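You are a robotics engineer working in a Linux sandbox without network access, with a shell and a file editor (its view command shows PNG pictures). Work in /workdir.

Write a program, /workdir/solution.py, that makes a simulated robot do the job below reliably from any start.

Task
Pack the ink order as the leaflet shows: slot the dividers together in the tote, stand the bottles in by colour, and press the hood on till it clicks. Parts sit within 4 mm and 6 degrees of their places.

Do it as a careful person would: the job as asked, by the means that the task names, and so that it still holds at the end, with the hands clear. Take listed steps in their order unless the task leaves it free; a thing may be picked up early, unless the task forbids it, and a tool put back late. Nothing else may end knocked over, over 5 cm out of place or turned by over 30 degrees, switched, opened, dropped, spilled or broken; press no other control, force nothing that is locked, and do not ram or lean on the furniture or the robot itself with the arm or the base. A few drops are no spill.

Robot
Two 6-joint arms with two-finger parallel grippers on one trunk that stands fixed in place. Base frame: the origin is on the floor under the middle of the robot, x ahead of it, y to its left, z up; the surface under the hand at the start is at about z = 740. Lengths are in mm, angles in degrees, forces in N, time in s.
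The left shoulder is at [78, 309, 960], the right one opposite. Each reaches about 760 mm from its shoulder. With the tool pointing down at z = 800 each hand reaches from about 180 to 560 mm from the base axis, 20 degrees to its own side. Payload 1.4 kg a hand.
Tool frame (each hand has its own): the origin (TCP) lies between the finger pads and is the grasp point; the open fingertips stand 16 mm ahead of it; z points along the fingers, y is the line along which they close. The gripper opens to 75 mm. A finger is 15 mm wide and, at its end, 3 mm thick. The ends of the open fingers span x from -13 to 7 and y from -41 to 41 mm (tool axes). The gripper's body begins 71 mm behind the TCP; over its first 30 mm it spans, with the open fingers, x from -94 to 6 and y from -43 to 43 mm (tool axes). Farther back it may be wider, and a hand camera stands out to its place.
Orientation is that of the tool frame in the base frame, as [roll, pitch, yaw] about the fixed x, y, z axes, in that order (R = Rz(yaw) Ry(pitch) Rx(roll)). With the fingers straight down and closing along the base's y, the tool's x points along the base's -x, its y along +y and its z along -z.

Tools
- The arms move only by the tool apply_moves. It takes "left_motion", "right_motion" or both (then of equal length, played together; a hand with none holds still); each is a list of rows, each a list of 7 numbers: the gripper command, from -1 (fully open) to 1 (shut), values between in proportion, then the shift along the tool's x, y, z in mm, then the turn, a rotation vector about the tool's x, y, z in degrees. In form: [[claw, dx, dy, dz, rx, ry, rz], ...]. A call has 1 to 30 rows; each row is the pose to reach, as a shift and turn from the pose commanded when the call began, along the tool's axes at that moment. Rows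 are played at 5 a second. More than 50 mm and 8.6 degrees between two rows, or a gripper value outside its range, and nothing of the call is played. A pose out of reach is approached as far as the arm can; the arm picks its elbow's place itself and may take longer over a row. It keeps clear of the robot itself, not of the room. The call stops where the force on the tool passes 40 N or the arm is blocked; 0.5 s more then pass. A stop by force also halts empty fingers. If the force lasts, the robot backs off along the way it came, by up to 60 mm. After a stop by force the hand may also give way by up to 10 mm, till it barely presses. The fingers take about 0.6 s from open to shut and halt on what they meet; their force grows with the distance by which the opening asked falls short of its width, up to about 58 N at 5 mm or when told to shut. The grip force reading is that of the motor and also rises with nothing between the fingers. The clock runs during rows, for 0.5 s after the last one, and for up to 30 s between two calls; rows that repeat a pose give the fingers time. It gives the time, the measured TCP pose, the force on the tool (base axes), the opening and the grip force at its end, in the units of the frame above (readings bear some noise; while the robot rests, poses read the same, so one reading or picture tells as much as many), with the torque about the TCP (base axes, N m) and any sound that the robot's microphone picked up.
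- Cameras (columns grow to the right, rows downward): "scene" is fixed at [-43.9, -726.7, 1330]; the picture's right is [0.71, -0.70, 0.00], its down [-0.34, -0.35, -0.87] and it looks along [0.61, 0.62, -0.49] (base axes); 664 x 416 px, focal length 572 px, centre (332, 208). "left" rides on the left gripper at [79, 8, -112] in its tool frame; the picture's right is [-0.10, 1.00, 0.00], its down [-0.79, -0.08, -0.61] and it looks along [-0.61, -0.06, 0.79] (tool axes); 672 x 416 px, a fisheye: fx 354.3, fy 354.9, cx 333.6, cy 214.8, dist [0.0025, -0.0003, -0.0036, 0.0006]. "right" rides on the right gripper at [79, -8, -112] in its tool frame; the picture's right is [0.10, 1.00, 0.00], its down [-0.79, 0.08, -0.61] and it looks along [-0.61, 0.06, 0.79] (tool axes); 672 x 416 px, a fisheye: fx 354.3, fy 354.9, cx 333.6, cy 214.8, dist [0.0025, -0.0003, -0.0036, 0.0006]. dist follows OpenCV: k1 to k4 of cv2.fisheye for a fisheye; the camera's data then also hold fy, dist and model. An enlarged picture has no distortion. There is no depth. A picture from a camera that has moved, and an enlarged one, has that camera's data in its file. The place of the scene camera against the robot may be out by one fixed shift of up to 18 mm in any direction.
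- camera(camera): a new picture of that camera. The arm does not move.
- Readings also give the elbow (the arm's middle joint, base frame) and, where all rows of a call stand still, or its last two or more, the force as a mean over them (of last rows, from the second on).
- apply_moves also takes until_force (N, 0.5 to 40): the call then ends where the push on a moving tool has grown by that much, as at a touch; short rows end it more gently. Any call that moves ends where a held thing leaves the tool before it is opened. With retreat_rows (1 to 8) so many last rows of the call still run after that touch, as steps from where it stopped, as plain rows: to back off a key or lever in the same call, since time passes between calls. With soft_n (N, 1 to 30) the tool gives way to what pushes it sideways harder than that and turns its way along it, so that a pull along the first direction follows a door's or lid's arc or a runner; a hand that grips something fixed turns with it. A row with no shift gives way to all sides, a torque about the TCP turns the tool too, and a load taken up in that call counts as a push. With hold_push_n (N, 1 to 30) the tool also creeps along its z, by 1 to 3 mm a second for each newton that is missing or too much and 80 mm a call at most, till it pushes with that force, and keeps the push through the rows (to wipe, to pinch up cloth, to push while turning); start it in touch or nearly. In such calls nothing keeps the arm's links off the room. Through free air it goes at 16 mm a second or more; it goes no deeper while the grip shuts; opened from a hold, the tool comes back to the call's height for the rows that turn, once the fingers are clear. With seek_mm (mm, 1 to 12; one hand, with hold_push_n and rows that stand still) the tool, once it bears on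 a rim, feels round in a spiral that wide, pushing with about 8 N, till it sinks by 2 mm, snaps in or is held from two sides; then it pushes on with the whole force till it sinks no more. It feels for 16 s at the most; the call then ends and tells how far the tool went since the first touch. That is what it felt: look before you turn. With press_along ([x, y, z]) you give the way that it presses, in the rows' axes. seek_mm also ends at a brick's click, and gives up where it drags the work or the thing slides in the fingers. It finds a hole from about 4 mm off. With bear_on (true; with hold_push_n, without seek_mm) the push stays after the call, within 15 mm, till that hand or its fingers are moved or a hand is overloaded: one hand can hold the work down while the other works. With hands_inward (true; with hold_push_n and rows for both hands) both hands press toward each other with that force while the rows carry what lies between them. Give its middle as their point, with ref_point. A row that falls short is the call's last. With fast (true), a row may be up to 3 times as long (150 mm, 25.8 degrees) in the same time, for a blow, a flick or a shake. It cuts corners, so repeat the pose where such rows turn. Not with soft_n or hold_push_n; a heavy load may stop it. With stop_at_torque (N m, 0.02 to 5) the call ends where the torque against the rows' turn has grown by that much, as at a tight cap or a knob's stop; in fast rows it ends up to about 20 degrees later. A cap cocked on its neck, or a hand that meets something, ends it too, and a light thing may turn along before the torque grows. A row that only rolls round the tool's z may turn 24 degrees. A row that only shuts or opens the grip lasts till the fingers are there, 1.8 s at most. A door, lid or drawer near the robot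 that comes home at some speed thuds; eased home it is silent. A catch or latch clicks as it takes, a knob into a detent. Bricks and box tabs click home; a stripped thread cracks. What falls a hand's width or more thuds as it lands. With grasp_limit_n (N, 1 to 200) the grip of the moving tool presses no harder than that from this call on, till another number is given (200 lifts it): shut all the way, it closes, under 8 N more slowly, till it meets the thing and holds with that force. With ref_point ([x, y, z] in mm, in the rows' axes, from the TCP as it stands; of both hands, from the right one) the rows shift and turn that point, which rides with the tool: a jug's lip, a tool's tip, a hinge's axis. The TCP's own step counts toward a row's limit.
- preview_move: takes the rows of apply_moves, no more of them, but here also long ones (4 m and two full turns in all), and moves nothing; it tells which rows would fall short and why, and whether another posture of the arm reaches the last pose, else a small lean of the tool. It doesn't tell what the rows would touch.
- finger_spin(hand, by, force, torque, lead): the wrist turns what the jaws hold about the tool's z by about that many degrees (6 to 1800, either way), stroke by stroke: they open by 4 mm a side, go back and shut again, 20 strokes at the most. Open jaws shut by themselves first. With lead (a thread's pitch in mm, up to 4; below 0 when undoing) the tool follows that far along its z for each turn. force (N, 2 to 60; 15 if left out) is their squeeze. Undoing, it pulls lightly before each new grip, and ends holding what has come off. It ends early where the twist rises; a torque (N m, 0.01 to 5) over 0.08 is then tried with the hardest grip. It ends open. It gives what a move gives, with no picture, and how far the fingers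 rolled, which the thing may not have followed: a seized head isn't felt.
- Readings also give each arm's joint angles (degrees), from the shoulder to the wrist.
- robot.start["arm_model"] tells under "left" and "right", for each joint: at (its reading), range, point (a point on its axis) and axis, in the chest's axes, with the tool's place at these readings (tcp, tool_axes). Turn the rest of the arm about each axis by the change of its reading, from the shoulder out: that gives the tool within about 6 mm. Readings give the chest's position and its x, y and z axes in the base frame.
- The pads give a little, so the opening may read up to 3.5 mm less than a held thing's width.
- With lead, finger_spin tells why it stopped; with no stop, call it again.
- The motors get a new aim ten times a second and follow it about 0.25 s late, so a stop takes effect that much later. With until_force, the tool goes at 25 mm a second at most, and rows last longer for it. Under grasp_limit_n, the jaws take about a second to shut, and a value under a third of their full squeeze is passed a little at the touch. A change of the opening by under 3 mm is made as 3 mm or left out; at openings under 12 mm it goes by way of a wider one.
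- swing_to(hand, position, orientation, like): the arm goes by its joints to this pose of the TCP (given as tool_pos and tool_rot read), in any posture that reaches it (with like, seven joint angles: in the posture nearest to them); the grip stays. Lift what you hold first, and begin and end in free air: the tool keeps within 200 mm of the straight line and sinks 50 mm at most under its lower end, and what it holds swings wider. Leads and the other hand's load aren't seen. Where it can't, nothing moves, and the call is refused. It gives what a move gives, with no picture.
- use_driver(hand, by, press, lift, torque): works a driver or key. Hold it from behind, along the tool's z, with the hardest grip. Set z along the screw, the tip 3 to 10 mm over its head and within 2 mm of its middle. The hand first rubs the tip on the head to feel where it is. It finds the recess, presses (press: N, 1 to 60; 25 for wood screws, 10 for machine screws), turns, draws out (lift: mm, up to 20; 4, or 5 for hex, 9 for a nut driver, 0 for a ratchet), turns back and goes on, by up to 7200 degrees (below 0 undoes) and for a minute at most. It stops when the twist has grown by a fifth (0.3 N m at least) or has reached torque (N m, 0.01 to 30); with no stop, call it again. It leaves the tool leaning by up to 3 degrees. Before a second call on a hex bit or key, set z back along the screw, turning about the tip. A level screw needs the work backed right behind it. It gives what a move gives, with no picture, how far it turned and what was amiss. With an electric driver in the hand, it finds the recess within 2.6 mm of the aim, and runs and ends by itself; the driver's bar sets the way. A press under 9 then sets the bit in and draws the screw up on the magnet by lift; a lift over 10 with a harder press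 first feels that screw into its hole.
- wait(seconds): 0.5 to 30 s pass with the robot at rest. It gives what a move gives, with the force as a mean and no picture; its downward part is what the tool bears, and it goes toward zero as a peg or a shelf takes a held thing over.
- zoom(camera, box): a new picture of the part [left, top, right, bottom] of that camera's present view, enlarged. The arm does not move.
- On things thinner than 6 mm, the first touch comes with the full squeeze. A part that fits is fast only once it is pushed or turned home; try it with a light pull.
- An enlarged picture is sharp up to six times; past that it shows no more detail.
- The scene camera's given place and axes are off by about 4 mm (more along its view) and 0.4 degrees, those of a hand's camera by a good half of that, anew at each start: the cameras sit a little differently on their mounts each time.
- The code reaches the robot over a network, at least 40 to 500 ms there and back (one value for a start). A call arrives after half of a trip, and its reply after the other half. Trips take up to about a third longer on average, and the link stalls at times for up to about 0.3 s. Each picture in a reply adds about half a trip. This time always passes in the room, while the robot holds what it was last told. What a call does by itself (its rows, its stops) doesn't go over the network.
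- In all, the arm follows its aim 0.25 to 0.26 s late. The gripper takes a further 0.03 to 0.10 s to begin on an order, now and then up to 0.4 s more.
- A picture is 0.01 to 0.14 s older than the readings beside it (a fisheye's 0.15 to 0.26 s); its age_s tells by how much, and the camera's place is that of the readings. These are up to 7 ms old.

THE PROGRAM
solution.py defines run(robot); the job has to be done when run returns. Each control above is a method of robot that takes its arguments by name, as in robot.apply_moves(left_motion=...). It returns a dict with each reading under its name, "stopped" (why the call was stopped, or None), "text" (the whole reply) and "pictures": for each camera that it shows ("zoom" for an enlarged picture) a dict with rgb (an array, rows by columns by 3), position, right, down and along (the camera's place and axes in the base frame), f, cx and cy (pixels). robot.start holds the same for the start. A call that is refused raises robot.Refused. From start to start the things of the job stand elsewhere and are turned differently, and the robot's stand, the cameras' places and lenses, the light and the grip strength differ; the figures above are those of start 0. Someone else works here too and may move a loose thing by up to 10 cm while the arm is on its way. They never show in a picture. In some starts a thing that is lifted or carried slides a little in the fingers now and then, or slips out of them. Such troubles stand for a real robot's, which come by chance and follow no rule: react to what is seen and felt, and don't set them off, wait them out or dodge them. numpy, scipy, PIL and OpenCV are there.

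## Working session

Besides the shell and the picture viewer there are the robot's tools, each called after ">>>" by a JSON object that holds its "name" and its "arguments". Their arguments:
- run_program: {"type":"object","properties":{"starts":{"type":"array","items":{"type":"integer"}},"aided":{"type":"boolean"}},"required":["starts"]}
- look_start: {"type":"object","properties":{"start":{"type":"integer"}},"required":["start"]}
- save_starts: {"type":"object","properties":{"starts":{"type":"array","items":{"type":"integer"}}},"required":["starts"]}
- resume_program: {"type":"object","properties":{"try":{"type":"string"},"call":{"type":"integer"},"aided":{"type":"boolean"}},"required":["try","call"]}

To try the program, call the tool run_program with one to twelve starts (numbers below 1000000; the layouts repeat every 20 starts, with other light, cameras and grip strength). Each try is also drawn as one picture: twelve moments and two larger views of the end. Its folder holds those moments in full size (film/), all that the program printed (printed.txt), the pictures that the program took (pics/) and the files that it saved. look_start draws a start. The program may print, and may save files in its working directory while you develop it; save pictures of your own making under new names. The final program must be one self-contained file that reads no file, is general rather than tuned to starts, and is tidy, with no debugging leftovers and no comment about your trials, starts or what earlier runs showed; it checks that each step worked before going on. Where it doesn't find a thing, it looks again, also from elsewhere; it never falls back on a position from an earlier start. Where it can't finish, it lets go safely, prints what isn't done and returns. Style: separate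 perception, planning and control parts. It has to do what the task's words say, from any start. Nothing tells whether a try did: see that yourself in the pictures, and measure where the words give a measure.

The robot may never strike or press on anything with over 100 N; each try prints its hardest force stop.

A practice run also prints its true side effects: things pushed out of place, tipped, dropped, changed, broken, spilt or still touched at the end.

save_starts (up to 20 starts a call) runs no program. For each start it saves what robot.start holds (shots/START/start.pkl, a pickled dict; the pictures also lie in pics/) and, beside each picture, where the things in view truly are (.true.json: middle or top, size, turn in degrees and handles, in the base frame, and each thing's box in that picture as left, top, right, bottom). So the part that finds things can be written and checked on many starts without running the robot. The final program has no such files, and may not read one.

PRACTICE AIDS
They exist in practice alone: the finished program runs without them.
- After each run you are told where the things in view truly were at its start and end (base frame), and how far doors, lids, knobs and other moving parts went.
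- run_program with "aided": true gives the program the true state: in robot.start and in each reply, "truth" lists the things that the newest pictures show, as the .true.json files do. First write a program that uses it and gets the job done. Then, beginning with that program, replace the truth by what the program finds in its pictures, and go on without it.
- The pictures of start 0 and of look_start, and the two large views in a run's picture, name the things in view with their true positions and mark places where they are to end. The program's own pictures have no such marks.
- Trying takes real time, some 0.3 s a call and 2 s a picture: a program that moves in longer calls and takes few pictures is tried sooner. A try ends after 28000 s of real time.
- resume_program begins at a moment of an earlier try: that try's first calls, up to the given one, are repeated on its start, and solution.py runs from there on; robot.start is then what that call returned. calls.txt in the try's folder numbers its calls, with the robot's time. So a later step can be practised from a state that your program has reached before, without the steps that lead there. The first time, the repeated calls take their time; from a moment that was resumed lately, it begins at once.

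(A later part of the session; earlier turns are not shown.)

View /workdir/tmp/m0.png

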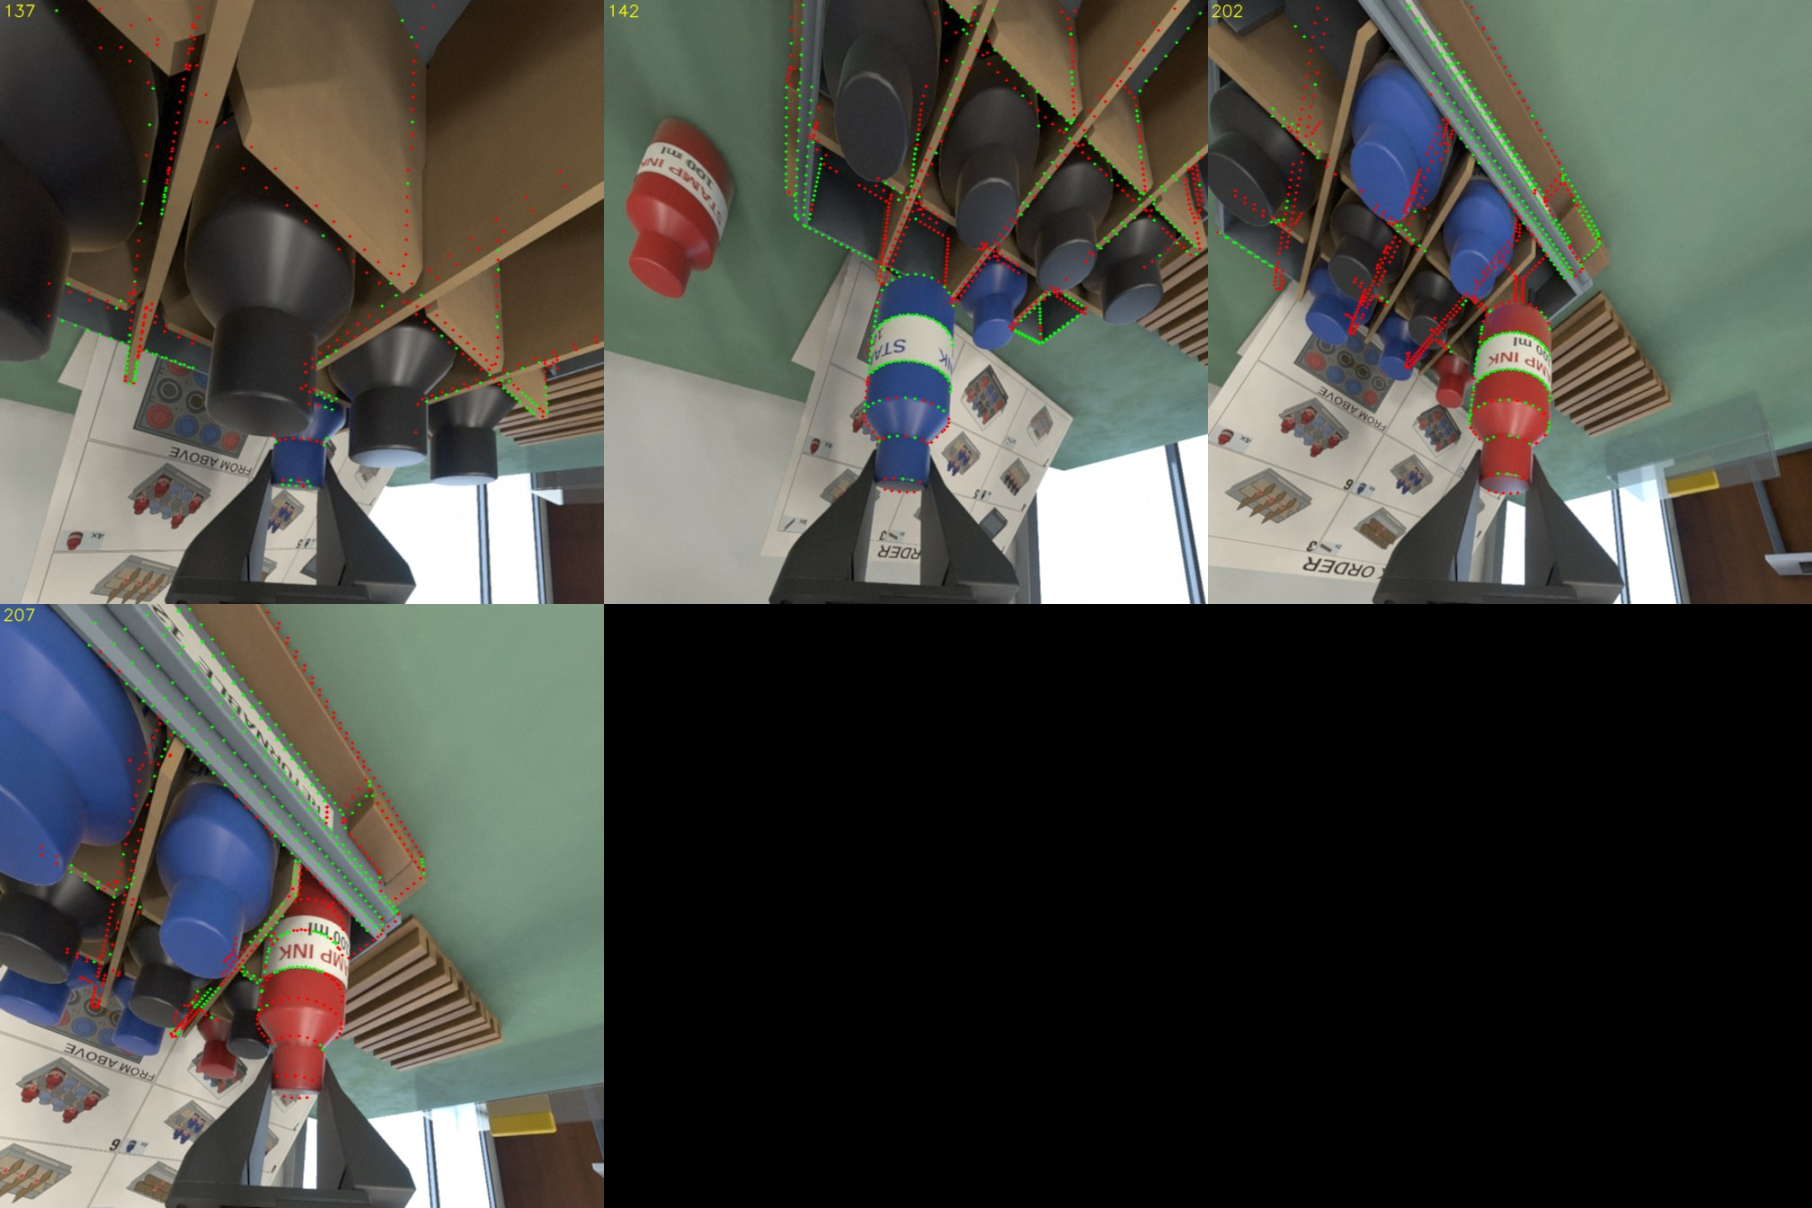

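View /workdir/tmp/m1.png

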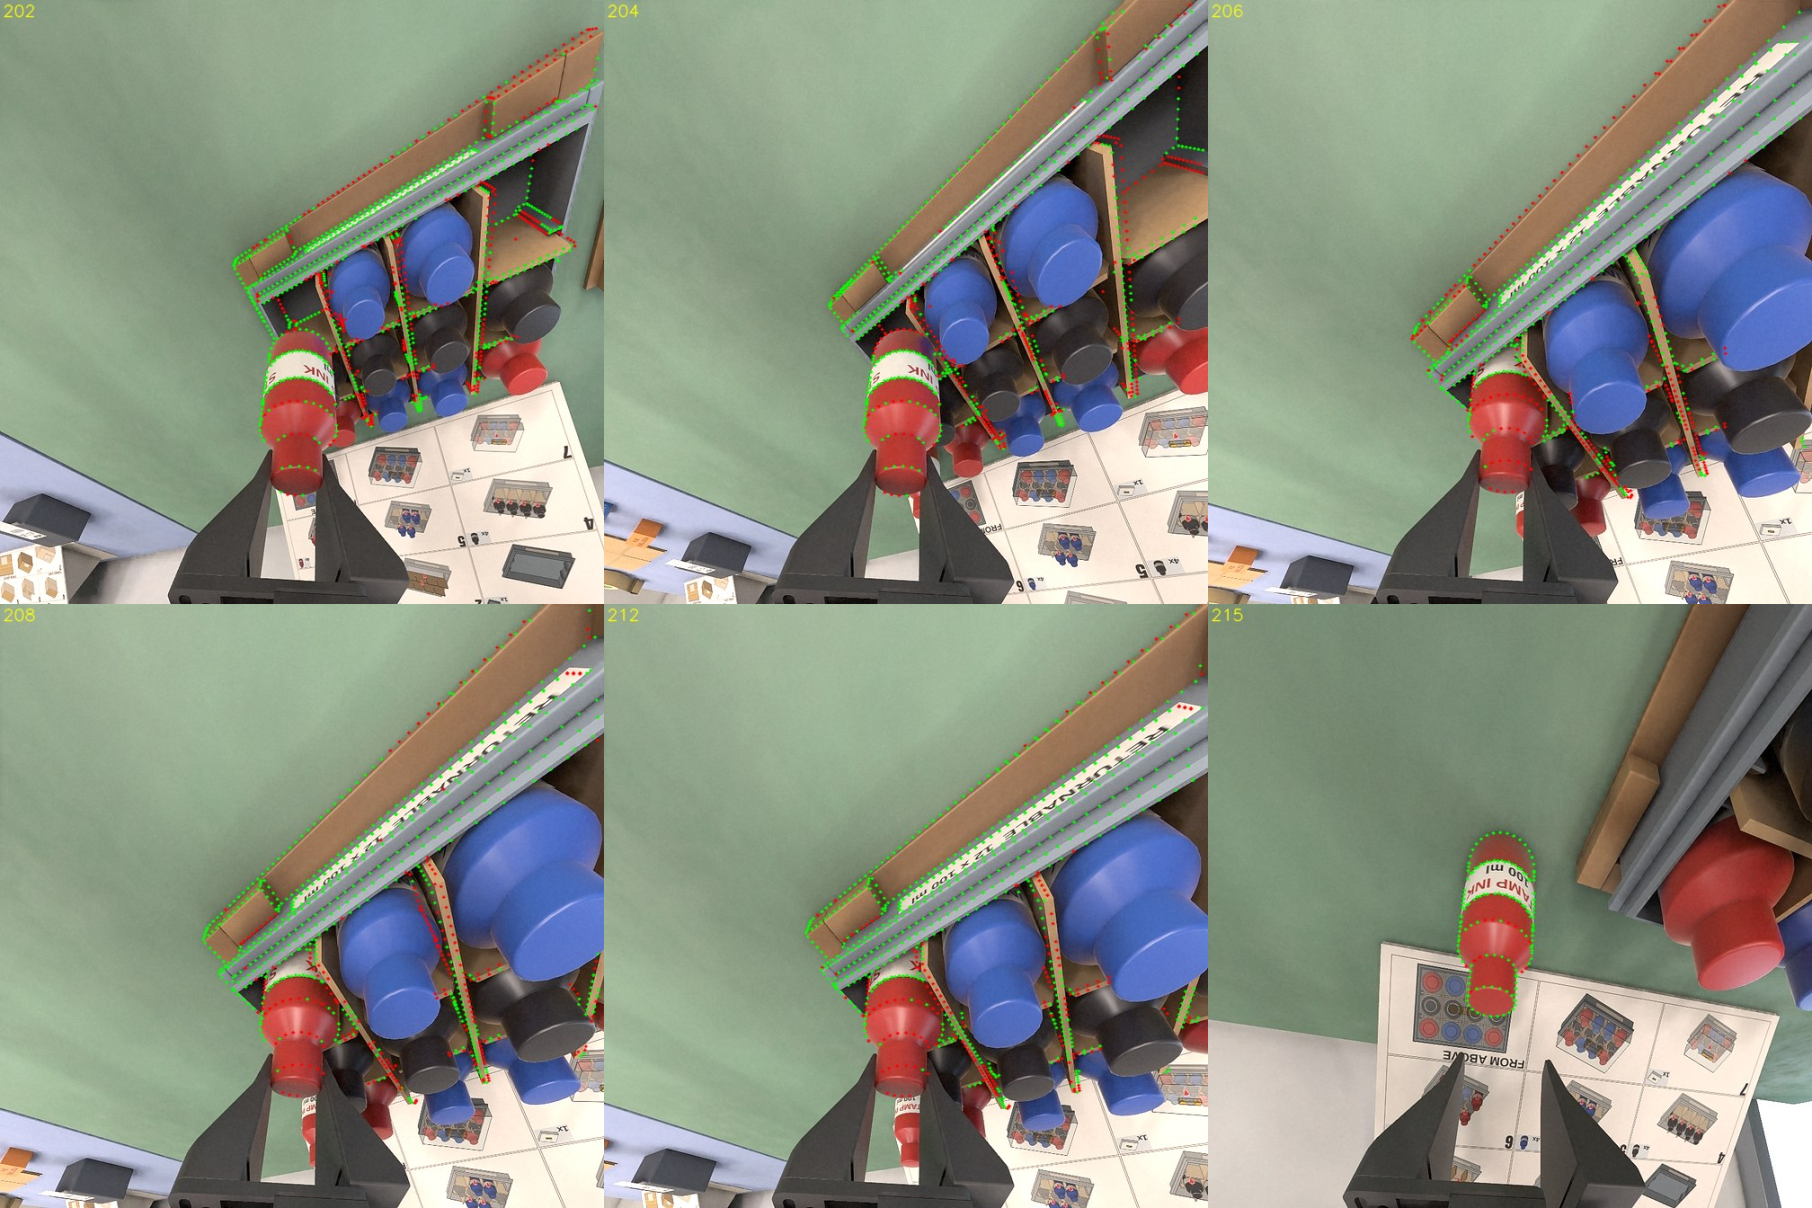

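```bash
cd /workdir && wc -l src/*.py && cat src/10_geometry.py src/20_models.py
```

```text
   222 src/10_geometry.py
   158 src/20_models.py
    63 src/25_kinematics.py
   289 src/30_vision.py
   323 src/40_scene.py
   351 src/50_planning.py
   213 src/60_control.py
   561 src/70_job.py
  2180 total
import itertools
from dataclasses import dataclass, replace
from functools import partial

import cv2
import numpy as np
from scipy.ndimage import distance_transform_edt
from scipy.spatial import ConvexHull
from scipy.spatial.transform import Rotation

# =============================================================================
# Geometry.  Lengths are in mm, angles in degrees, poses are 4 x 4 matrices.
# =============================================================================

UP = np.array([0.0, 0.0, 1.0])


def turn(vector):
    """Rotation matrix of a rotation vector."""
    return cv2.Rodrigues(np.radians(np.asarray(vector, float)))[0]


def turn_of(matrix):
    """Rotation vector of a rotation matrix."""
    return Rotation.from_matrix(matrix[:3, :3]).as_rotvec(degrees=True)


def pose(position=(0, 0, 0), rotation=None):
    result = np.eye(4)
    result[:3, 3] = position
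    if rotation is not None:
        result[:3, :3] = rotation
    return result


def upright(position, yaw=0.0):
    return pose(position, turn([0, 0, yaw]))


def lying(position, heading):
    """A frame with its x axis up and its z axis level, along a heading."""
    return pose(position, turn([0, 0, heading + 180]) @ turn([0, -90, 0]))


def yaw_of(frame):
    return np.degrees(np.arctan2(frame[1, 0], frame[0, 0]))


def inverse(frame):
    return pose(-frame[:3, :3].T @ frame[:3, 3], frame[:3, :3].T)


def apply(frame, points):
    return np.asarray(points, float) @ frame[:3, :3].T + frame[:3, 3]


def nudge(frame, step):
    """The frame after a shift and a turn along its own axes."""
    return frame @ pose(step[:3], turn(step[3:]))


def offset(start, end):
    """The shift and turn, along the axes of start, that lead to end."""
    change = inverse(start) @ end
    return np.r_[change[:3, 3], turn_of(change)]


def shifted(frame, shift):
    return pose(shift) @ frame


def turned_about(frame, point, rotation_vector):
    return pose(point) @ pose(rotation=turn(rotation_vector)) @ pose(-np.asarray(point)) @ frame


def slopes_of(function, size, step=1e-3):
    """The Jacobian at zero of a function of a vector."""
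    here = function(np.zeros(size))
    return np.array([function(step * e) - here for e in np.eye(size)]).T / step


def nearest_rotation(columns):
    u, _, v = np.linalg.svd(np.array(columns, float).T)
    return u @ v


def unit(vectors):
    return vectors / (np.linalg.norm(vectors, axis=-1, keepdims=True) + 1e-12)


def angle_between(a, b):
    return np.degrees(np.arccos(np.clip(unit(a) @ unit(b), -1, 1)))


def wrap(angle, period=360.0):
    return (angle + period / 2) % period - period / 2


def tool_rotation(heading, lean):
    """Fingers down and closing level, leaning forward along the heading."""
    return turn([0, 0, heading]) @ turn([0, -lean, 0]) @ np.diag([-1.0, 1.0, -1.0])


class Solid:
    """A convex piece of one material: its bounding planes and its edges."""

    def __init__(self, corners, material, edged=True):
        self.corners = np.array(corners, float)
        self.material = material
        hull = ConvexHull(self.corners)
        self.planes = np.unique(hull.equations.round(5), axis=0)
        self.edges = []
        for face, others in enumerate(hull.neighbors if edged else []):
            for other in others[others > face]:
                if hull.equations[face, :3] @ hull.equations[other, :3] < 0.98:
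                    ends = np.intersect1d(hull.simplices[face], hull.simplices[other])
                    self.edges.append(self.corners[ends])


def block(xs, ys, zs, material, edged=True):
    return Solid(list(itertools.product(xs, ys, zs)), material, edged)


class Body:
    """A rigid thing, made of convex solids."""

    def __init__(self, solids):
        self.solids = solids
        self.materials = np.array([solid.material for solid in solids])
        most = max(len(solid.planes) for solid in solids)
        self.planes = np.array([np.resize(s.planes, (most, 4)) for s in solids], np.float32)
        self.corners = np.vstack([solid.corners for solid in solids])
        self.middle = (self.corners.min(0) + self.corners.max(0)) / 2
        self.radius = np.linalg.norm(self.corners - self.middle, axis=1).max()

    def outline(self, eye, spacing):
        """Points along the edges, with the edges' directions."""
        points, directions = [np.zeros((0, 3))], [np.zeros((0, 3))]
        for start, end in (edge for solid in self.solids for edge in solid.edges):
            length = np.linalg.norm(end - start)
            if length > 2.5:
                count = int(np.ceil(length / spacing))
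                points.append(start + np.outer((np.arange(count) + 0.5) / count, end - start))
                directions.append(np.tile((end - start) / length, (count, 1)))
        return np.vstack(points), np.vstack(directions)

    def hit(self, eye, rays):
        """Distance, material and face normal where unit rays first meet the body."""
        distance = np.full(len(rays), np.inf)
        material = np.zeros(len(rays), int)
        normal = np.zeros((len(rays), 3))
        to_middle = self.middle - eye
        ahead = np.maximum(rays @ to_middle, 0)
        near = np.flatnonzero(to_middle @ to_middle - ahead ** 2 < self.radius ** 2)
        if len(near):
            height = self.planes[..., :3] @ eye.astype(np.float32) + self.planes[..., 3]
            slope = self.planes[..., :3] @ rays[near].T.astype(np.float32) + np.float32(1e-9)
            crossing = -height[..., None] / slope
            entries = np.where(slope < 0, crossing, np.float32(-np.inf))
            entry = entries.max(1)
            leave = np.where(slope > 0, crossing, np.float32(np.inf)).min(1)
            entry[(entry > leave) | (entry < 0)] = np.inf
            first, index = entry.argmin(0), np.arange(len(near))
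            distance[near] = entry[first, index]
            material[near] = self.materials[first]
            normal[near] = self.planes[first, entries[first, :, index].argmax(1), :3]
        return distance, material, normal

    def clearance(self, points):
        """A lower bound on each point's distance from the body; negative inside."""
        heights = self.planes[..., :3] @ points.T.astype(np.float32) + self.planes[..., 3:]
        return heights.max(1).min(0)


class RoundBody(Body):
    """A body turned about its z axis, from bands (r0, z0, r1, z1, material)."""

    def __init__(self, bands, sides=20):
        self.bands = bands
        angles = np.linspace(0, 2 * np.pi, sides, endpoint=False)
        ring = np.c_[np.cos(angles), np.sin(angles)] / np.cos(np.pi / sides) ** 0.5
        super().__init__([
            Solid([[*(r * p), z] for r, z in ((r0, z0), (r1, z1)) for p in ring], material, False)
            for r0, z0, r1, z1, material in bands])

    def outline(self, eye, spacing):
        points, directions = [], []
        for r, z in {end for band in self.bands for end in (band[:2], band[2:4])}:
            angles = np.linspace(0, 2 * np.pi, int(2 * np.pi * r / spacing), endpoint=False)
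            points.append(np.c_[r * np.cos(angles), r * np.sin(angles), np.full(len(angles), z)])
            directions.append(np.c_[-np.sin(angles), np.cos(angles), 0 * angles])
        for r0, z0, r1, z1, _ in self.bands:
            grazing = (r0 + (r1 - r0) / (z1 - z0) * (eye[2] - z0)) / (np.hypot(*eye[:2]) + 1e-9)
            count = int(np.ceil((z1 - z0) / spacing))
            for side in (-1, 1) if abs(grazing) < 1 else ():
                angle = np.arctan2(eye[1], eye[0]) + side * np.arccos(grazing)
                start, end = (np.array([r * np.cos(angle), r * np.sin(angle), z])
                              for r, z in ((r0, z0), (r1, z1)))
                points.append(start + np.outer((np.arange(count) + 0.5) / count, end - start))
                directions.append(np.tile(unit(end - start), (count, 1)))
        return np.vstack(points), np.vstack(directions)


class RoundedBlock(Body):
    """A block with rounded edges, which show only in its silhouette, and solids fixed to it."""

    def __init__(self, centre, half_sizes, rounding, material, solids=()):
        self.centre, self.rounding = np.array(centre), rounding
        inner = np.subtract(half_sizes, rounding)
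        self.core = Body([block(*np.transpose([centre - inner, centre + inner]), material)])
        ball = unit(np.array(list(itertools.product((-1, 0, 1), repeat=3)), float))
        corners = (self.core.corners[:, None] + rounding * ball).reshape(-1, 3)
        super().__init__([Solid(corners, material, False), *solids])

    def outline(self, eye, spacing):
        points, directions = self.core.outline(eye, spacing / 2)
        outward = (points - self.centre) * (np.abs(directions) < 0.5)
        normals = unit(np.cross(directions, points - eye))
        normals *= np.sign(np.sum(normals * outward, 1, keepdims=True))
        grazed = np.all(normals * outward >= -1e-6, 1)
        rounded = (points + self.rounding * normals)[grazed], directions[grazed]
        return [np.vstack(parts) for parts in zip(rounded, super().outline(eye, spacing))]


# =============================================================================
# The shapes of the things and of the hand.
# =============================================================================

OTHER, HAND, PLASTIC, WOOD, CARD, LABEL, BLACK, BLUE, RED, YELLOW, PLAIN, GLASS = range(12)

TABLE = 740.0
TOTE_INSIDE, TOTE_OUTSIDE = (74.5, 99.5), (77.55, 102.55)   # half sizes; its y axis is the long one
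TOTE_FLOOR, TOTE_RIM, TOTE_FLANGE = 7.6, 61.9, 49.2
PITCH = 50.0                    # from cell to cell
LONG, SHORT, DIVIDER_HEIGHT = 197.0, 147.0, 72.0
DIVIDER_TOP = TOTE_FLOOR + DIVIDER_HEIGHT
RACK_FLOOR, RACK_PITCH, RACK_BARS = 6.0, 38.0, 24.0
BOTTLE_RADIUS, BOTTLE_HEIGHT, CAP_RADIUS = 21.5, 102.0, 13.0
HOOD_SIZE = (105.5, 80.5, 67.5)     # half length, half width, height
HANDLE_SIZE, HANDLE_CENTRE = (34.8, 8.0, 12.8), (0, 0, 80.8)    # half sizes
CAP_CENTRE = (0, 0, BOTTLE_HEIGHT - 9)
FULL_OPENING = 75.0
# Sections of a finger in the tool frame: z, x from, x to, thickness.
FINGER = np.array([(16, -8.9, 4.9, 2.9), (0, -19.6, 5.6, 4.4), (-30, -55, 5.5, 14.2), (-58, -95, 6, 23)])
FINGERTIP = np.array([1.0, 0.0, 16.0])     # where the shut fingers bear when they press


def tote_body():
    """The tote, over the origin on the table."""
    (a, b), wall = TOTE_INSIDE, TOTE_OUTSIDE[0] - TOTE_INSIDE[0]
    solids = [block((-a - wall, a + wall), (-b - wall, b + wall), (4.5, TOTE_FLOOR), PLASTIC),
              block((-a - wall - 0.2, -a - wall), (-60.1, 60.1), (13.5, 37.5), LABEL)]
    section = [(0, TOTE_FLOOR), (wall, TOTE_FLOOR), (wall, 58.85), (0.8, TOTE_RIM), (0, TOTE_RIM)]
    rib = [(2, TOTE_FLOOR), (5.25, TOTE_FLOOR), (5.25, 61.1), (4.95, 61.1), (2, 55.8)]
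    flange = (TOTE_FLANGE - 4.6, TOTE_FLANGE)
    for s in (-1, 1):
        solids += [
            Solid([(s * (a + d), e * (b + d), z) for d, z in section for e in (-1, 1)], PLASTIC),
            Solid([(e * (a + d), s * (b + d), z) for d, z in section for e in (-1, 1)], PLASTIC),
            block((s * (a + wall), s * (a + 9)), (-b - wall, b + wall), flange, PLASTIC),
            block((-a - 9, a + 9), (s * (b + wall), s * (b + 9)), flange, PLASTIC)]
        for e in (-1, 1):
            solids += [Solid([(e * PITCH / 2 + k * d, s * y, z) for d, z in rib for y in (b, b - 6)],
                             PLASTIC) for k in (-1, 1)]
    return Body(solids)


def nest_body():
    """The wooden nest, in which the tote has about a millimetre of play."""
    solids = [block((-94.35, 94.35), (-119.3, 119.3), (0, 4.5), WOOD)]
    for e, s in itertools.product((-1, 1), repeat=2):
        solids += [block((e * 94.35, e * 78.85), (s * 103.8, s * 69.7), (4.5, 17.2), WOOD),
                   block((e * 94.35, e * 44.75), (s * 119.3, s * 103.8), (4.5, 17.2), WOOD)]
    return Body(solids)


def divider_body(length):
    """A divider along x, standing on the origin: long with slots up, short with slots down."""
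    slots = (-PITCH, 0, PITCH) if length == LONG else (-PITCH / 2, PITCH / 2)
    cuts, root, top = [-length / 2, *slots, length / 2], 35.3, DIVIDER_HEIGHT

    def flank(x, side):
        if x not in slots:
            return [(x, root), (x, top)]
        return [(x + 2 * side, root), (x + 2 * side, top - 6.2), (x + 5 * side, top)]

    faces = [[(x, z) for x in (cuts[0], cuts[-1]) for z in (0, root)]]
    faces += [flank(left, 1) + flank(right, -1) for left, right in zip(cuts, cuts[1:])]
    return Body([Solid([(x, y, z if length == LONG else top - z) for x, z in face for y in (-1.5, 1.5)],
                       CARD) for face in faces])


def rack_body():
    """The empty rack, standing on the origin; its grooves run along x."""
    solids = [block((-61, 61), (-95, 95), (0, RACK_FLOOR), WOOD)]
    solids += [block((-60, 60), (y + 2 * s, y + 12 * s), (RACK_FLOOR, RACK_BARS), WOOD)
               for y in RACK_PITCH * np.arange(-2, 3) for s in (-1, 1)]
    return Body(solids)


def bottle_body(colour):
    r = BOTTLE_RADIUS
    return RoundBody([(r, 0, r, 24.4, PLAIN), (21.85, 24.4, 21.85, 49.6, LABEL),
                      (r, 49.6, r, 68, colour), (r, 68, 10, 82, colour),
                      (CAP_RADIUS, 82, CAP_RADIUS, BOTTLE_HEIGHT, colour)])


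def hood_body(walls):
    """The hood along x, standing on the origin, or its handle alone."""
    a, b, top = HOOD_SIZE
    return RoundedBlock(HANDLE_CENTRE, HANDLE_SIZE, 3.3, YELLOW,
                        [block((-a, a), (-b, b), (0, top), GLASS)] * walls)


def hand_body(opening, margin=0.0):
    """Fingers, body and wrist in the tool frame, grown by a margin."""
    half, m = opening / 2, margin
    wide = max(43, half + 24) + m
    sections = (FINGER + [[m, 0, 0, 0], [0] * 4, [0] * 4, [0] * 4]).tolist()
    solids = [block((-95 - m, 7 + m), (-wide, wide), (-92, -56 + m), HAND, False),
              block((-86, -14 + m), (-30 - m, 30 + m), (-200, -92), HAND, False)]
    for s in (-1, 1):
        solids += [Solid([(x, s * y, z) for z, x0, x1, thick in pair
                          for x in (x0 - m, x1 + m) for y in (half - m, half + thick + m)], HAND, False)
                   for pair in zip(sections, sections[1:])]
    return Body(solids)


def fingertips_body():
    """The ends of the fully open fingers, for finding them in the hand's own picture."""
    return Body([Solid([(x, s * y, z) for z, x0, x1, thick in FINGER[:2] for x in (x0, x1)
                        for y in (FULL_OPENING / 2, FULL_OPENING / 2 + thick)], PLAIN) for s in (-1, 1)])


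def hand_probes(opening):
    """Points on the fingers, and on the rest of the hand, for telling what it would touch."""
    half, wide = opening / 2, max(43, opening / 2 + 24)
    fingers = [(x, s * y, z) for z in (16, 8, 0, -8, -18, -30, -44) for s in (-1, 1)
               for x0, x1, thick in [[np.interp(-z, -FINGER[:, 0], FINGER[:, k]) for k in (1, 2, 3)]]
               for x in np.linspace(x0, x1, 3) for y in (half, half + thick)]
    rest = [(x, y, z) for x in (-95, -60, -25, 7) for y in np.linspace(-wide, wide, 5) for z in (-58, -92)]
    rest += list(itertools.product((73, 88, 102), (-20, 0, 20), (-137, -123, -109)))
    rest += [(x, 0, -123) for x in (15, 35, 55)]
    rest += [(-44 + 38 * np.cos(a), 38 * np.sin(a), z) for a in np.arange(6) * np.pi / 3
             for z in (-130, -180, -240)]
    return np.array(fingers), np.array(rest, float)


def joined(parts):
    """One body of several (body, pose) pairs."""
    return Body([Solid(apply(frame, solid.corners), solid.material)
                 for body, frame in parts for solid in body.solids])


TOTE, NEST, RACK = tote_body(), nest_body(), rack_body()
DIVIDERS = {length: divider_body(length) for length in (LONG, SHORT)}
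BOTTLES = {colour: bottle_body(colour) for colour in (BLACK, BLUE, RED)}
COLOUR_NAMES = {BLACK: "black", BLUE: "blue", RED: "red"}
BOTTLE_TOP = np.array([(r * np.cos(a), r * np.sin(a), z) for a in np.arange(8) * np.pi / 4
                       for r, z in ((10, BOTTLE_HEIGHT), (18, 71))])
BOTTLE_FLANKS = np.array([(0, s * y, z) for s in (-1, 0, 1)
                          for y, z in ((18, 4), (18, 25), (18, 45), (18, 66), (10, 84), (10, 99))])
CELLS = {BLACK: [(0, y * PITCH, TOTE_FLOOR) for y in (-1.5, -0.5, 0.5, 1.5)],
         BLUE: [(x * PITCH, y * PITCH, TOTE_FLOOR) for x in (-1, 1) for y in (-0.5, 0.5)],
         RED: [(x * PITCH, y * PITCH, TOTE_FLOOR) for x in (-1, 1) for y in (-1.5, 1.5)]}
DIVIDER_SEATS = ([(upright([x, 0, TOTE_FLOOR], -90), LONG) for x in (PITCH / 2, -PITCH / 2)]
                 + [(upright([0, y, TOTE_FLOOR]), SHORT) for y in (-PITCH, 0, PITCH)])
RACK_LENGTHS = (SHORT, SHORT, SHORT, LONG, LONG)
RACK_PLACES = [pose([0, RACK_PITCH * (i - 2), RACK_FLOOR]) for i in range(5)]
HOOD, HANDLE = hood_body(walls=True), hood_body(walls=False)
HOOD_SEAT = upright([0, 0, TOTE_FLANGE], -90)
BOTTLE_HULL = RoundBody([(22, 0, 22, 74, OTHER), (14, 74, 14, BOTTLE_HEIGHT, OTHER)], sides=8)
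TOTE_HULL = Body(
    [block((-95, 95), (-120, 120), (0, 18), OTHER)]
    + [block((74.5 * s, 83.5 * s), (-108.5, 108.5), (0, TOTE_RIM), OTHER) for s in (-1, 1)]
    + [block((-83.5, 83.5), (93.5 * s, 108.5 * s), (0, TOTE_RIM), OTHER) for s in (-1, 1)])
RACK_HULL = Body([block((-61, 61), (-95, 95), (0, RACK_BARS), OTHER)])
# The room that the leaflet may take up, in the tote's frame.
LEAFLET_HULL = Body([Solid([(x, y, z) for x, z in ((125, 0), (215, 270), (400, 0), (400, 270))
                            for y in (-240, 240)], OTHER)])
```

```bash
cd /workdir && cat src/30_vision.py
```

```text
# =============================================================================
# Perception, part 1: pictures, colours, and fitting shapes to their edges.
# =============================================================================

# For each material the range of log(red / green) and log(blue / green).
HUES = {
    PLASTIC: ((-0.36, 0.04), (0.00, 0.36)),
    WOOD: ((0.02, 0.75), (-0.80, -0.15)),
    CARD: ((-0.05, 0.55), (-0.85, -0.15)),
    LABEL: ((-0.20, 0.20), (-0.22, 0.18)),
    BLACK: ((-0.28, 0.22), (-0.25, 0.28)),
    BLUE: ((-1.50, -0.15), (0.42, 1.60)),
    RED: ((0.70, 3.00), (-0.50, 0.60)),
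    YELLOW: ((0.00, 0.45), (-3.00, -0.80)),
}
RIM_HUES = {**HUES, YELLOW: ((0.00, 0.45), (-3.00, -0.20))}     # gloss pales a face that is seen edge-on


def likeness(rgb, material, hues=HUES):
    """How well colours agree with a material, from 0 to 1."""
    if material not in hues:
        return np.ones(rgb.shape[:-1], np.float32)
    logs = np.log(rgb + np.float32(6))
    miss = 0
    for channel, (low, high) in zip((0, 2), hues[material]):
        hue = logs[..., channel] - logs[..., 1]
        miss = miss + (hue - np.clip(hue, low, high)) ** 2
    return np.exp(-miss / np.float32(2 * 0.06 ** 2))


class View:
    """A picture with its camera.  Points are given in the camera's frame."""

    def __init__(self, picture):
        self.rgb = picture["rgb"].astype(np.float32)
        axes = nearest_rotation([picture[name] for name in ("right", "down", "along")])
        self.camera = pose(picture["position"], axes)
        self.focal = np.array([picture["f"], picture.get("fy", picture["f"])])
        self.centre = np.array([picture["cx"], picture["cy"]]) - 0.5
        self.fisheye = picture.get("model") == "fisheye"
        self.distortion = np.array(picture["dist"] if self.fisheye else np.zeros(4), float)
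        self.size = np.array(self.rgb.shape[1::-1])
        self._likeness = {}

    def _bend(self, angle):
        return 1 + sum(k * angle ** (2 * i + 2) for i, k in enumerate(self.distortion))

    def project(self, points):
        points = np.asarray(points, float)
        if not self.fisheye:
            return points[..., :2] / np.maximum(points[..., 2:], 1e-3) * self.focal + self.centre
        angle = np.arctan2(np.linalg.norm(points[..., :2], axis=-1, keepdims=True), points[..., 2:])
        return unit(points[..., :2]) * angle * self._bend(angle) * self.focal + self.centre

    def rays(self, pixels):
        flat = (np.asarray(pixels, float) - self.centre) / self.focal
        if not self.fisheye:
            return unit(np.concatenate([flat, np.ones_like(flat[..., :1])], -1))
        bent = np.linalg.norm(flat, axis=-1, keepdims=True)
        angle = bent / self._bend(bent)
        return np.concatenate([unit(flat) * np.sin(angle), np.cos(angle)], -1)

    def contains(self, pixels, border=0):
        return np.all((pixels >= border) & (pixels <= self.size - 1 - border), axis=-1)

    def sample(self, pixels):
        """Colours at an array of (rows, columns, 2) pixel places."""
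        return cv2.remap(self.rgb, pixels.astype(np.float32), None, cv2.INTER_LINEAR,
                         borderMode=cv2.BORDER_REPLICATE)

    def likeness_at(self, pixels, material, blur):
        """The likeness to a material round (rows, columns, 2) pixel places."""
        if (material, blur) not in self._likeness:
            half = cv2.resize(self.rgb, None, fx=0.5, fy=0.5, interpolation=cv2.INTER_AREA)
            alike = likeness(half, material)
            if material == BLACK:
                alike *= np.clip(4 - 5 * half[..., 1] / np.median(half[..., 1]), 0, 1)
            self._likeness[material, blur] = cv2.GaussianBlur(alike, (0, 0), blur / 2)
        return cv2.remap(self._likeness[material, blur], (pixels / 2 - 0.25).astype(np.float32), None,
                         cv2.INTER_LINEAR, borderValue=0.3)


def trace(placed, rays):
    """What rays from the camera meet among (body, pose in the camera's frame) pairs."""
    distance = np.full(len(rays), 1e5)
    material, owner = np.full(len(rays), OTHER), np.full(len(rays), -1)
    normal = np.zeros((len(rays), 3))
    for index, (body, frame) in enumerate(placed):
        found = body.hit(inverse(frame)[:3, 3], rays @ frame[:3, :3])
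        nearer = found[0] < distance
        distance[nearer], material[nearer], owner[nearer] = found[0][nearer], found[1][nearer], index
        normal[nearer] = found[2][nearer] @ frame[:3, :3].T
    return distance, material, normal, owner


class EdgeSet:
    """The visible edge points of one body, and the picture's edges that may be theirs."""

    CANDIDATES = 6

    def __init__(self, view, placed, index, reach, spacing=4.0):
        self.view, self.index = view, index
        self._predict(placed, spacing)
        self._search(reach)

    def _predict(self, placed, spacing):
        view, (body, frame) = self.view, placed[self.index]
        points, directions = body.outline(inverse(frame)[:3, 3], spacing)
        seen = apply(frame, points)
        pixels = view.project(seen)
        along = view.project(apply(frame, points + 0.5 * directions)) - pixels
        keep = view.contains(pixels, 5) & (seen[:, 2] > 5) & (np.linalg.norm(along, axis=1) > 0.15)
        keep[keep] = trace(placed, unit(seen[keep]))[0] > np.linalg.norm(seen[keep], axis=1) - 1.5
        points, seen, pixels = points[keep], seen[keep], pixels[keep]
        across = unit(along[keep]) @ np.array([[0.0, 1.0], [-1.0, 0.0]])
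        rays = [view.rays(pixels + step * across) for step in (-3.0, -1.0, 1.0, 3.0)]
        depth, material, normal, owner = (
            part.reshape(4, len(points), *part.shape[1:]) for part in trace(placed, np.vstack(rays)))

        def step_between(i, j):
            gap = np.abs(np.sum((rays[j] * depth[j][:, None] - rays[i] * depth[i][:, None]) * normal[i], 1))
            return (gap > 4) & ((owner[i] >= 0) | (owner[j] >= 0)) | (material[i] != material[j])

        def crease_between(i, j):
            return np.linalg.norm(normal[i] - normal[j], axis=1) > 0.45

        crowded = step_between(0, 1) | step_between(2, 3)
        busy = crease_between(0, 1) | crease_between(2, 3)
        keep = ~crowded & (step_between(1, 2) | crease_between(1, 2) & ~busy)
        keep &= (material != HAND).all(0) & (owner[1:3] == self.index).any(0)
        _, first = np.unique(np.round(points[keep] / 0.3), axis=0, return_index=True)
        keep = np.flatnonzero(keep)[first]
        self.points, self.pixels, self.across = points[keep], pixels[keep], across[keep]
        self.sides = material[1:3, keep]
        self.scale = view.focal[0] / np.linalg.norm(seen[keep], axis=1)

    def _search(self, reach):
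        count = len(self.points)
        self.places, self.merits = np.zeros((2, count, self.CANDIDATES))
        if not count:
            return
        half = int(np.clip(reach * np.median(self.scale), 5, 70))
        steps = np.arange(-half - 2, half + 3.0)
        line = self.pixels[:, None] + steps[:, None] * self.across[:, None]
        along = self.across[:, None, ::-1] * [1, -1]
        profile = np.mean([self.view.sample(line + k * along) for k in (-2.4, -0.8, 0.8, 2.4)], 0)
        slope = np.linalg.norm(profile[:, 2:] - profile[:, :-2], axis=2)
        faint = (self.sides == GLASS).any(0) & (self.sides != YELLOW).all(0)
        if faint.any():
            slope[faint] = self._faint_slope(line[faint], along[faint])
        before, here, after = slope[:, :-2], slope[:, 1:-1], slope[:, 2:]
        sides = profile[:, :-4], profile[:, 4:]
        contrast = np.maximum(here - 2.0, 0) / (8 + 0.1 * profile[:, 2:-2].mean(2))
        merit = contrast / (contrast + 0.6) * ((here >= before) & (here > after))
        merit *= self.view.contains(line[:, 2:-2], 2)
        for colours, materials in zip(sides, self.sides):
            for material in np.unique(materials):
                rows = materials == material
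                merit[rows] *= 0.05 + 0.95 * likeness(colours[rows], material, RIM_HUES)
        peak = steps[2:-2] + np.clip(0.5 * (after - before) / (2 * here - before - after + 1e-6), -1, 1)
        best = np.argsort(-merit, axis=1)[:, :self.CANDIDATES]
        self.merits = np.take_along_axis(merit, best, 1)
        self.places = np.take_along_axis(peak, best, 1)

    def _faint_slope(self, line, along):
        """The edges of clear things show only as a step that keeps on along them."""
        profiles = np.array([self.view.sample(line + k * along) for k in np.linspace(-30, 30, 25)])
        steps = np.sort(profiles[:, :, 2:] - profiles[:, :, :-2], axis=0)[7:-7].mean(0)
        return np.minimum(3 * np.linalg.norm(steps, axis=2), 30 + 0.01 * np.linalg.norm(steps, axis=2))

    def moved(self, frame):
        """How far each point has moved across its edge, in pixels, with the body at frame."""
        return np.sum((self.view.project(apply(frame, self.points)) - self.pixels) * self.across, 1)

    def pull(self, frame, blur):
        """For each point the way to its likeliest edge, and a weight."""
        sigma = np.maximum(blur * self.scale, 0.8)[:, None]
        gaps = self.places - self.moved(frame)[:, None]
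        belief = self.merits * np.exp(-0.5 * (gaps / sigma) ** 2)
        total = belief.sum(1)
        return (belief * gaps).sum(1) / (total + 1e-9), total / (total + 0.15) / sigma[:, 0] ** 2

    def support(self, frame):
        """For each point the merit of the edge that it lies on."""
        gaps = self.places - self.moved(frame)[:, None]
        return (self.merits * np.exp(-0.5 * (gaps / 1.2) ** 2)).max(1, initial=0)


@dataclass
class Fit:
    frame: np.ndarray      # the body's pose in the camera's frame
    support: float         # the mean merit of the edges under its outline, 0 to 1
    points: int
    doubt: np.ndarray      # the covariance of its shift and turn

    @property
    def worth(self):
        return self.support * min(self.points, 60)


def fit_body(view, body, expected, spread, others=(), reach=8.0, start=None, spacing=4.0):
    """Fit one body to the picture's edges, among other bodies that may hide it.

    spread is the doubt about the expected pose: standard deviations of the shift
    and turn along the body's axes, or their covariance.  reach is how far its
    outline may be from the picture's, in mm.
    """
    spread = np.asarray(spread, float)
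    prior = np.linalg.inv(spread) if spread.ndim == 2 else np.diag(spread ** -2.0)
    frame, information = expected if start is None else start, prior
    while True:
        edges = EdgeSet(view, [(body, frame), *others], 0, reach, spacing)
        if len(edges.points) < 8:
            return Fit(frame, 0.0, len(edges.points), np.linalg.inv(prior))
        for blur in reach * np.array([0.5, 0.35, 0.25, 0.18, 0.12, 0.12]):
            gaps, weights = edges.pull(frame, blur)
            now = edges.moved(frame)
            slopes = np.array([edges.moved(nudge(frame, 0.01 * e)) - now for e in np.eye(6)]) / 0.01
            weights = weights * spacing / 12.0
            information = prior + (slopes * weights) @ slopes.T
            wish = slopes @ (weights * gaps) + prior @ offset(frame, expected)
            frame = nudge(frame, np.linalg.solve(information, wish))
        if reach < 2.0:
            return Fit(frame, float(edges.support(frame).mean()), len(edges.points),
                       np.linalg.inv(information))
        reach /= 2.5


def colour_probes(view, body, frame, others, step):
    """Points on the body with their materials, and points beside it, where these must be absent."""
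    corners = view.project(apply(frame, body.corners))
    pitch = step * view.focal[0] / np.linalg.norm(apply(frame, body.middle))
    low = np.maximum(corners.min(0) - 4 * pitch, 0)
    high = np.minimum(corners.max(0) + 4 * pitch, view.size)
    nothing = np.zeros((0, 3)), np.zeros(0, int), np.zeros(0)
    if np.any(high - low < 4 * pitch):
        return nothing
    grid = np.stack(np.meshgrid(*(np.arange(a, b, pitch) for a, b in zip(low, high))), -1)
    rays = view.rays(grid.reshape(-1, 2))
    depth, material, _, owner = trace([(body, frame), *others], rays)
    inside = (owner == 0).reshape(grid.shape[:2])
    if not inside.any():
        return nothing
    away, nearest = distance_transform_edt(~inside, return_indices=True)
    nearest = np.ravel_multi_index(nearest, inside.shape).ravel()
    keep = (away.ravel() < 3.1) & (owner <= 0)
    keep &= np.isin(material[nearest], list(HUES))
    points = apply(inverse(frame), rays * depth[nearest, None])
    return points[keep], material[nearest][keep], np.where(owner == 0, 1.0, -0.7)[keep]


def search_body(view, body, expected, spread, others=(), step=9.0, seed=0):
    """A rough pose from the colours alone: rounds of random guesses, each about the last one's best."""
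    random = np.random.default_rng(seed)
    spread = np.asarray(spread, float)
    cloud = spread if spread.ndim == 2 else np.diag(spread ** 2)
    prior, mean = np.linalg.inv(cloud), np.zeros(6)
    for blur in (12, 9, 7, 5, 4, 3, 3, 2, 2, 2):
        frame = nudge(expected, mean)
        points, materials, weights = colour_probes(view, body, frame, others, step)
        if len(points) < 10:
            break
        steps = random.multivariate_normal(mean, cloud, 240)
        turns = Rotation.from_rotvec(steps[:, 3:], degrees=True).as_matrix()
        pixels = view.project(apply(expected, points @ turns.transpose(0, 2, 1) + steps[:, None, :3]))
        score = -0.002 * np.sum(steps @ prior * steps, 1)
        for material in np.unique(materials):
            mine = materials == material
            share = weights[mine] / np.sqrt(mine.sum() * len(mine))
            score += view.likeness_at(pixels[:, mine], material, blur) @ share
        best = steps[np.argsort(-score)[:24]]
        cloud = 0.3 * cloud + 0.7 * (best - mean).T @ (best - mean) / len(best)
        mean = best.mean(0)
    return nudge(expected, mean)


def find_body(view, body, expected, spread, others=(), enough=0.5, tries=4, marker=None):
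    """Fit a body where it is expected, and failing that wherever its colours show it to be."""
    near = best = fit_body(view, body, expected, spread, others)
    for seed in range(tries):
        if best.support >= enough and best.points >= 30:
            break
        marker = marker or body
        start = search_body(view, marker, expected, spread, others, min(9, marker.radius / 10), seed)
        fit = fit_body(view, body, expected, spread, others, start=start)
        best = max(best, fit, key=lambda found: found.worth)
    return best if best.worth > 1.2 * near.worth else near
```

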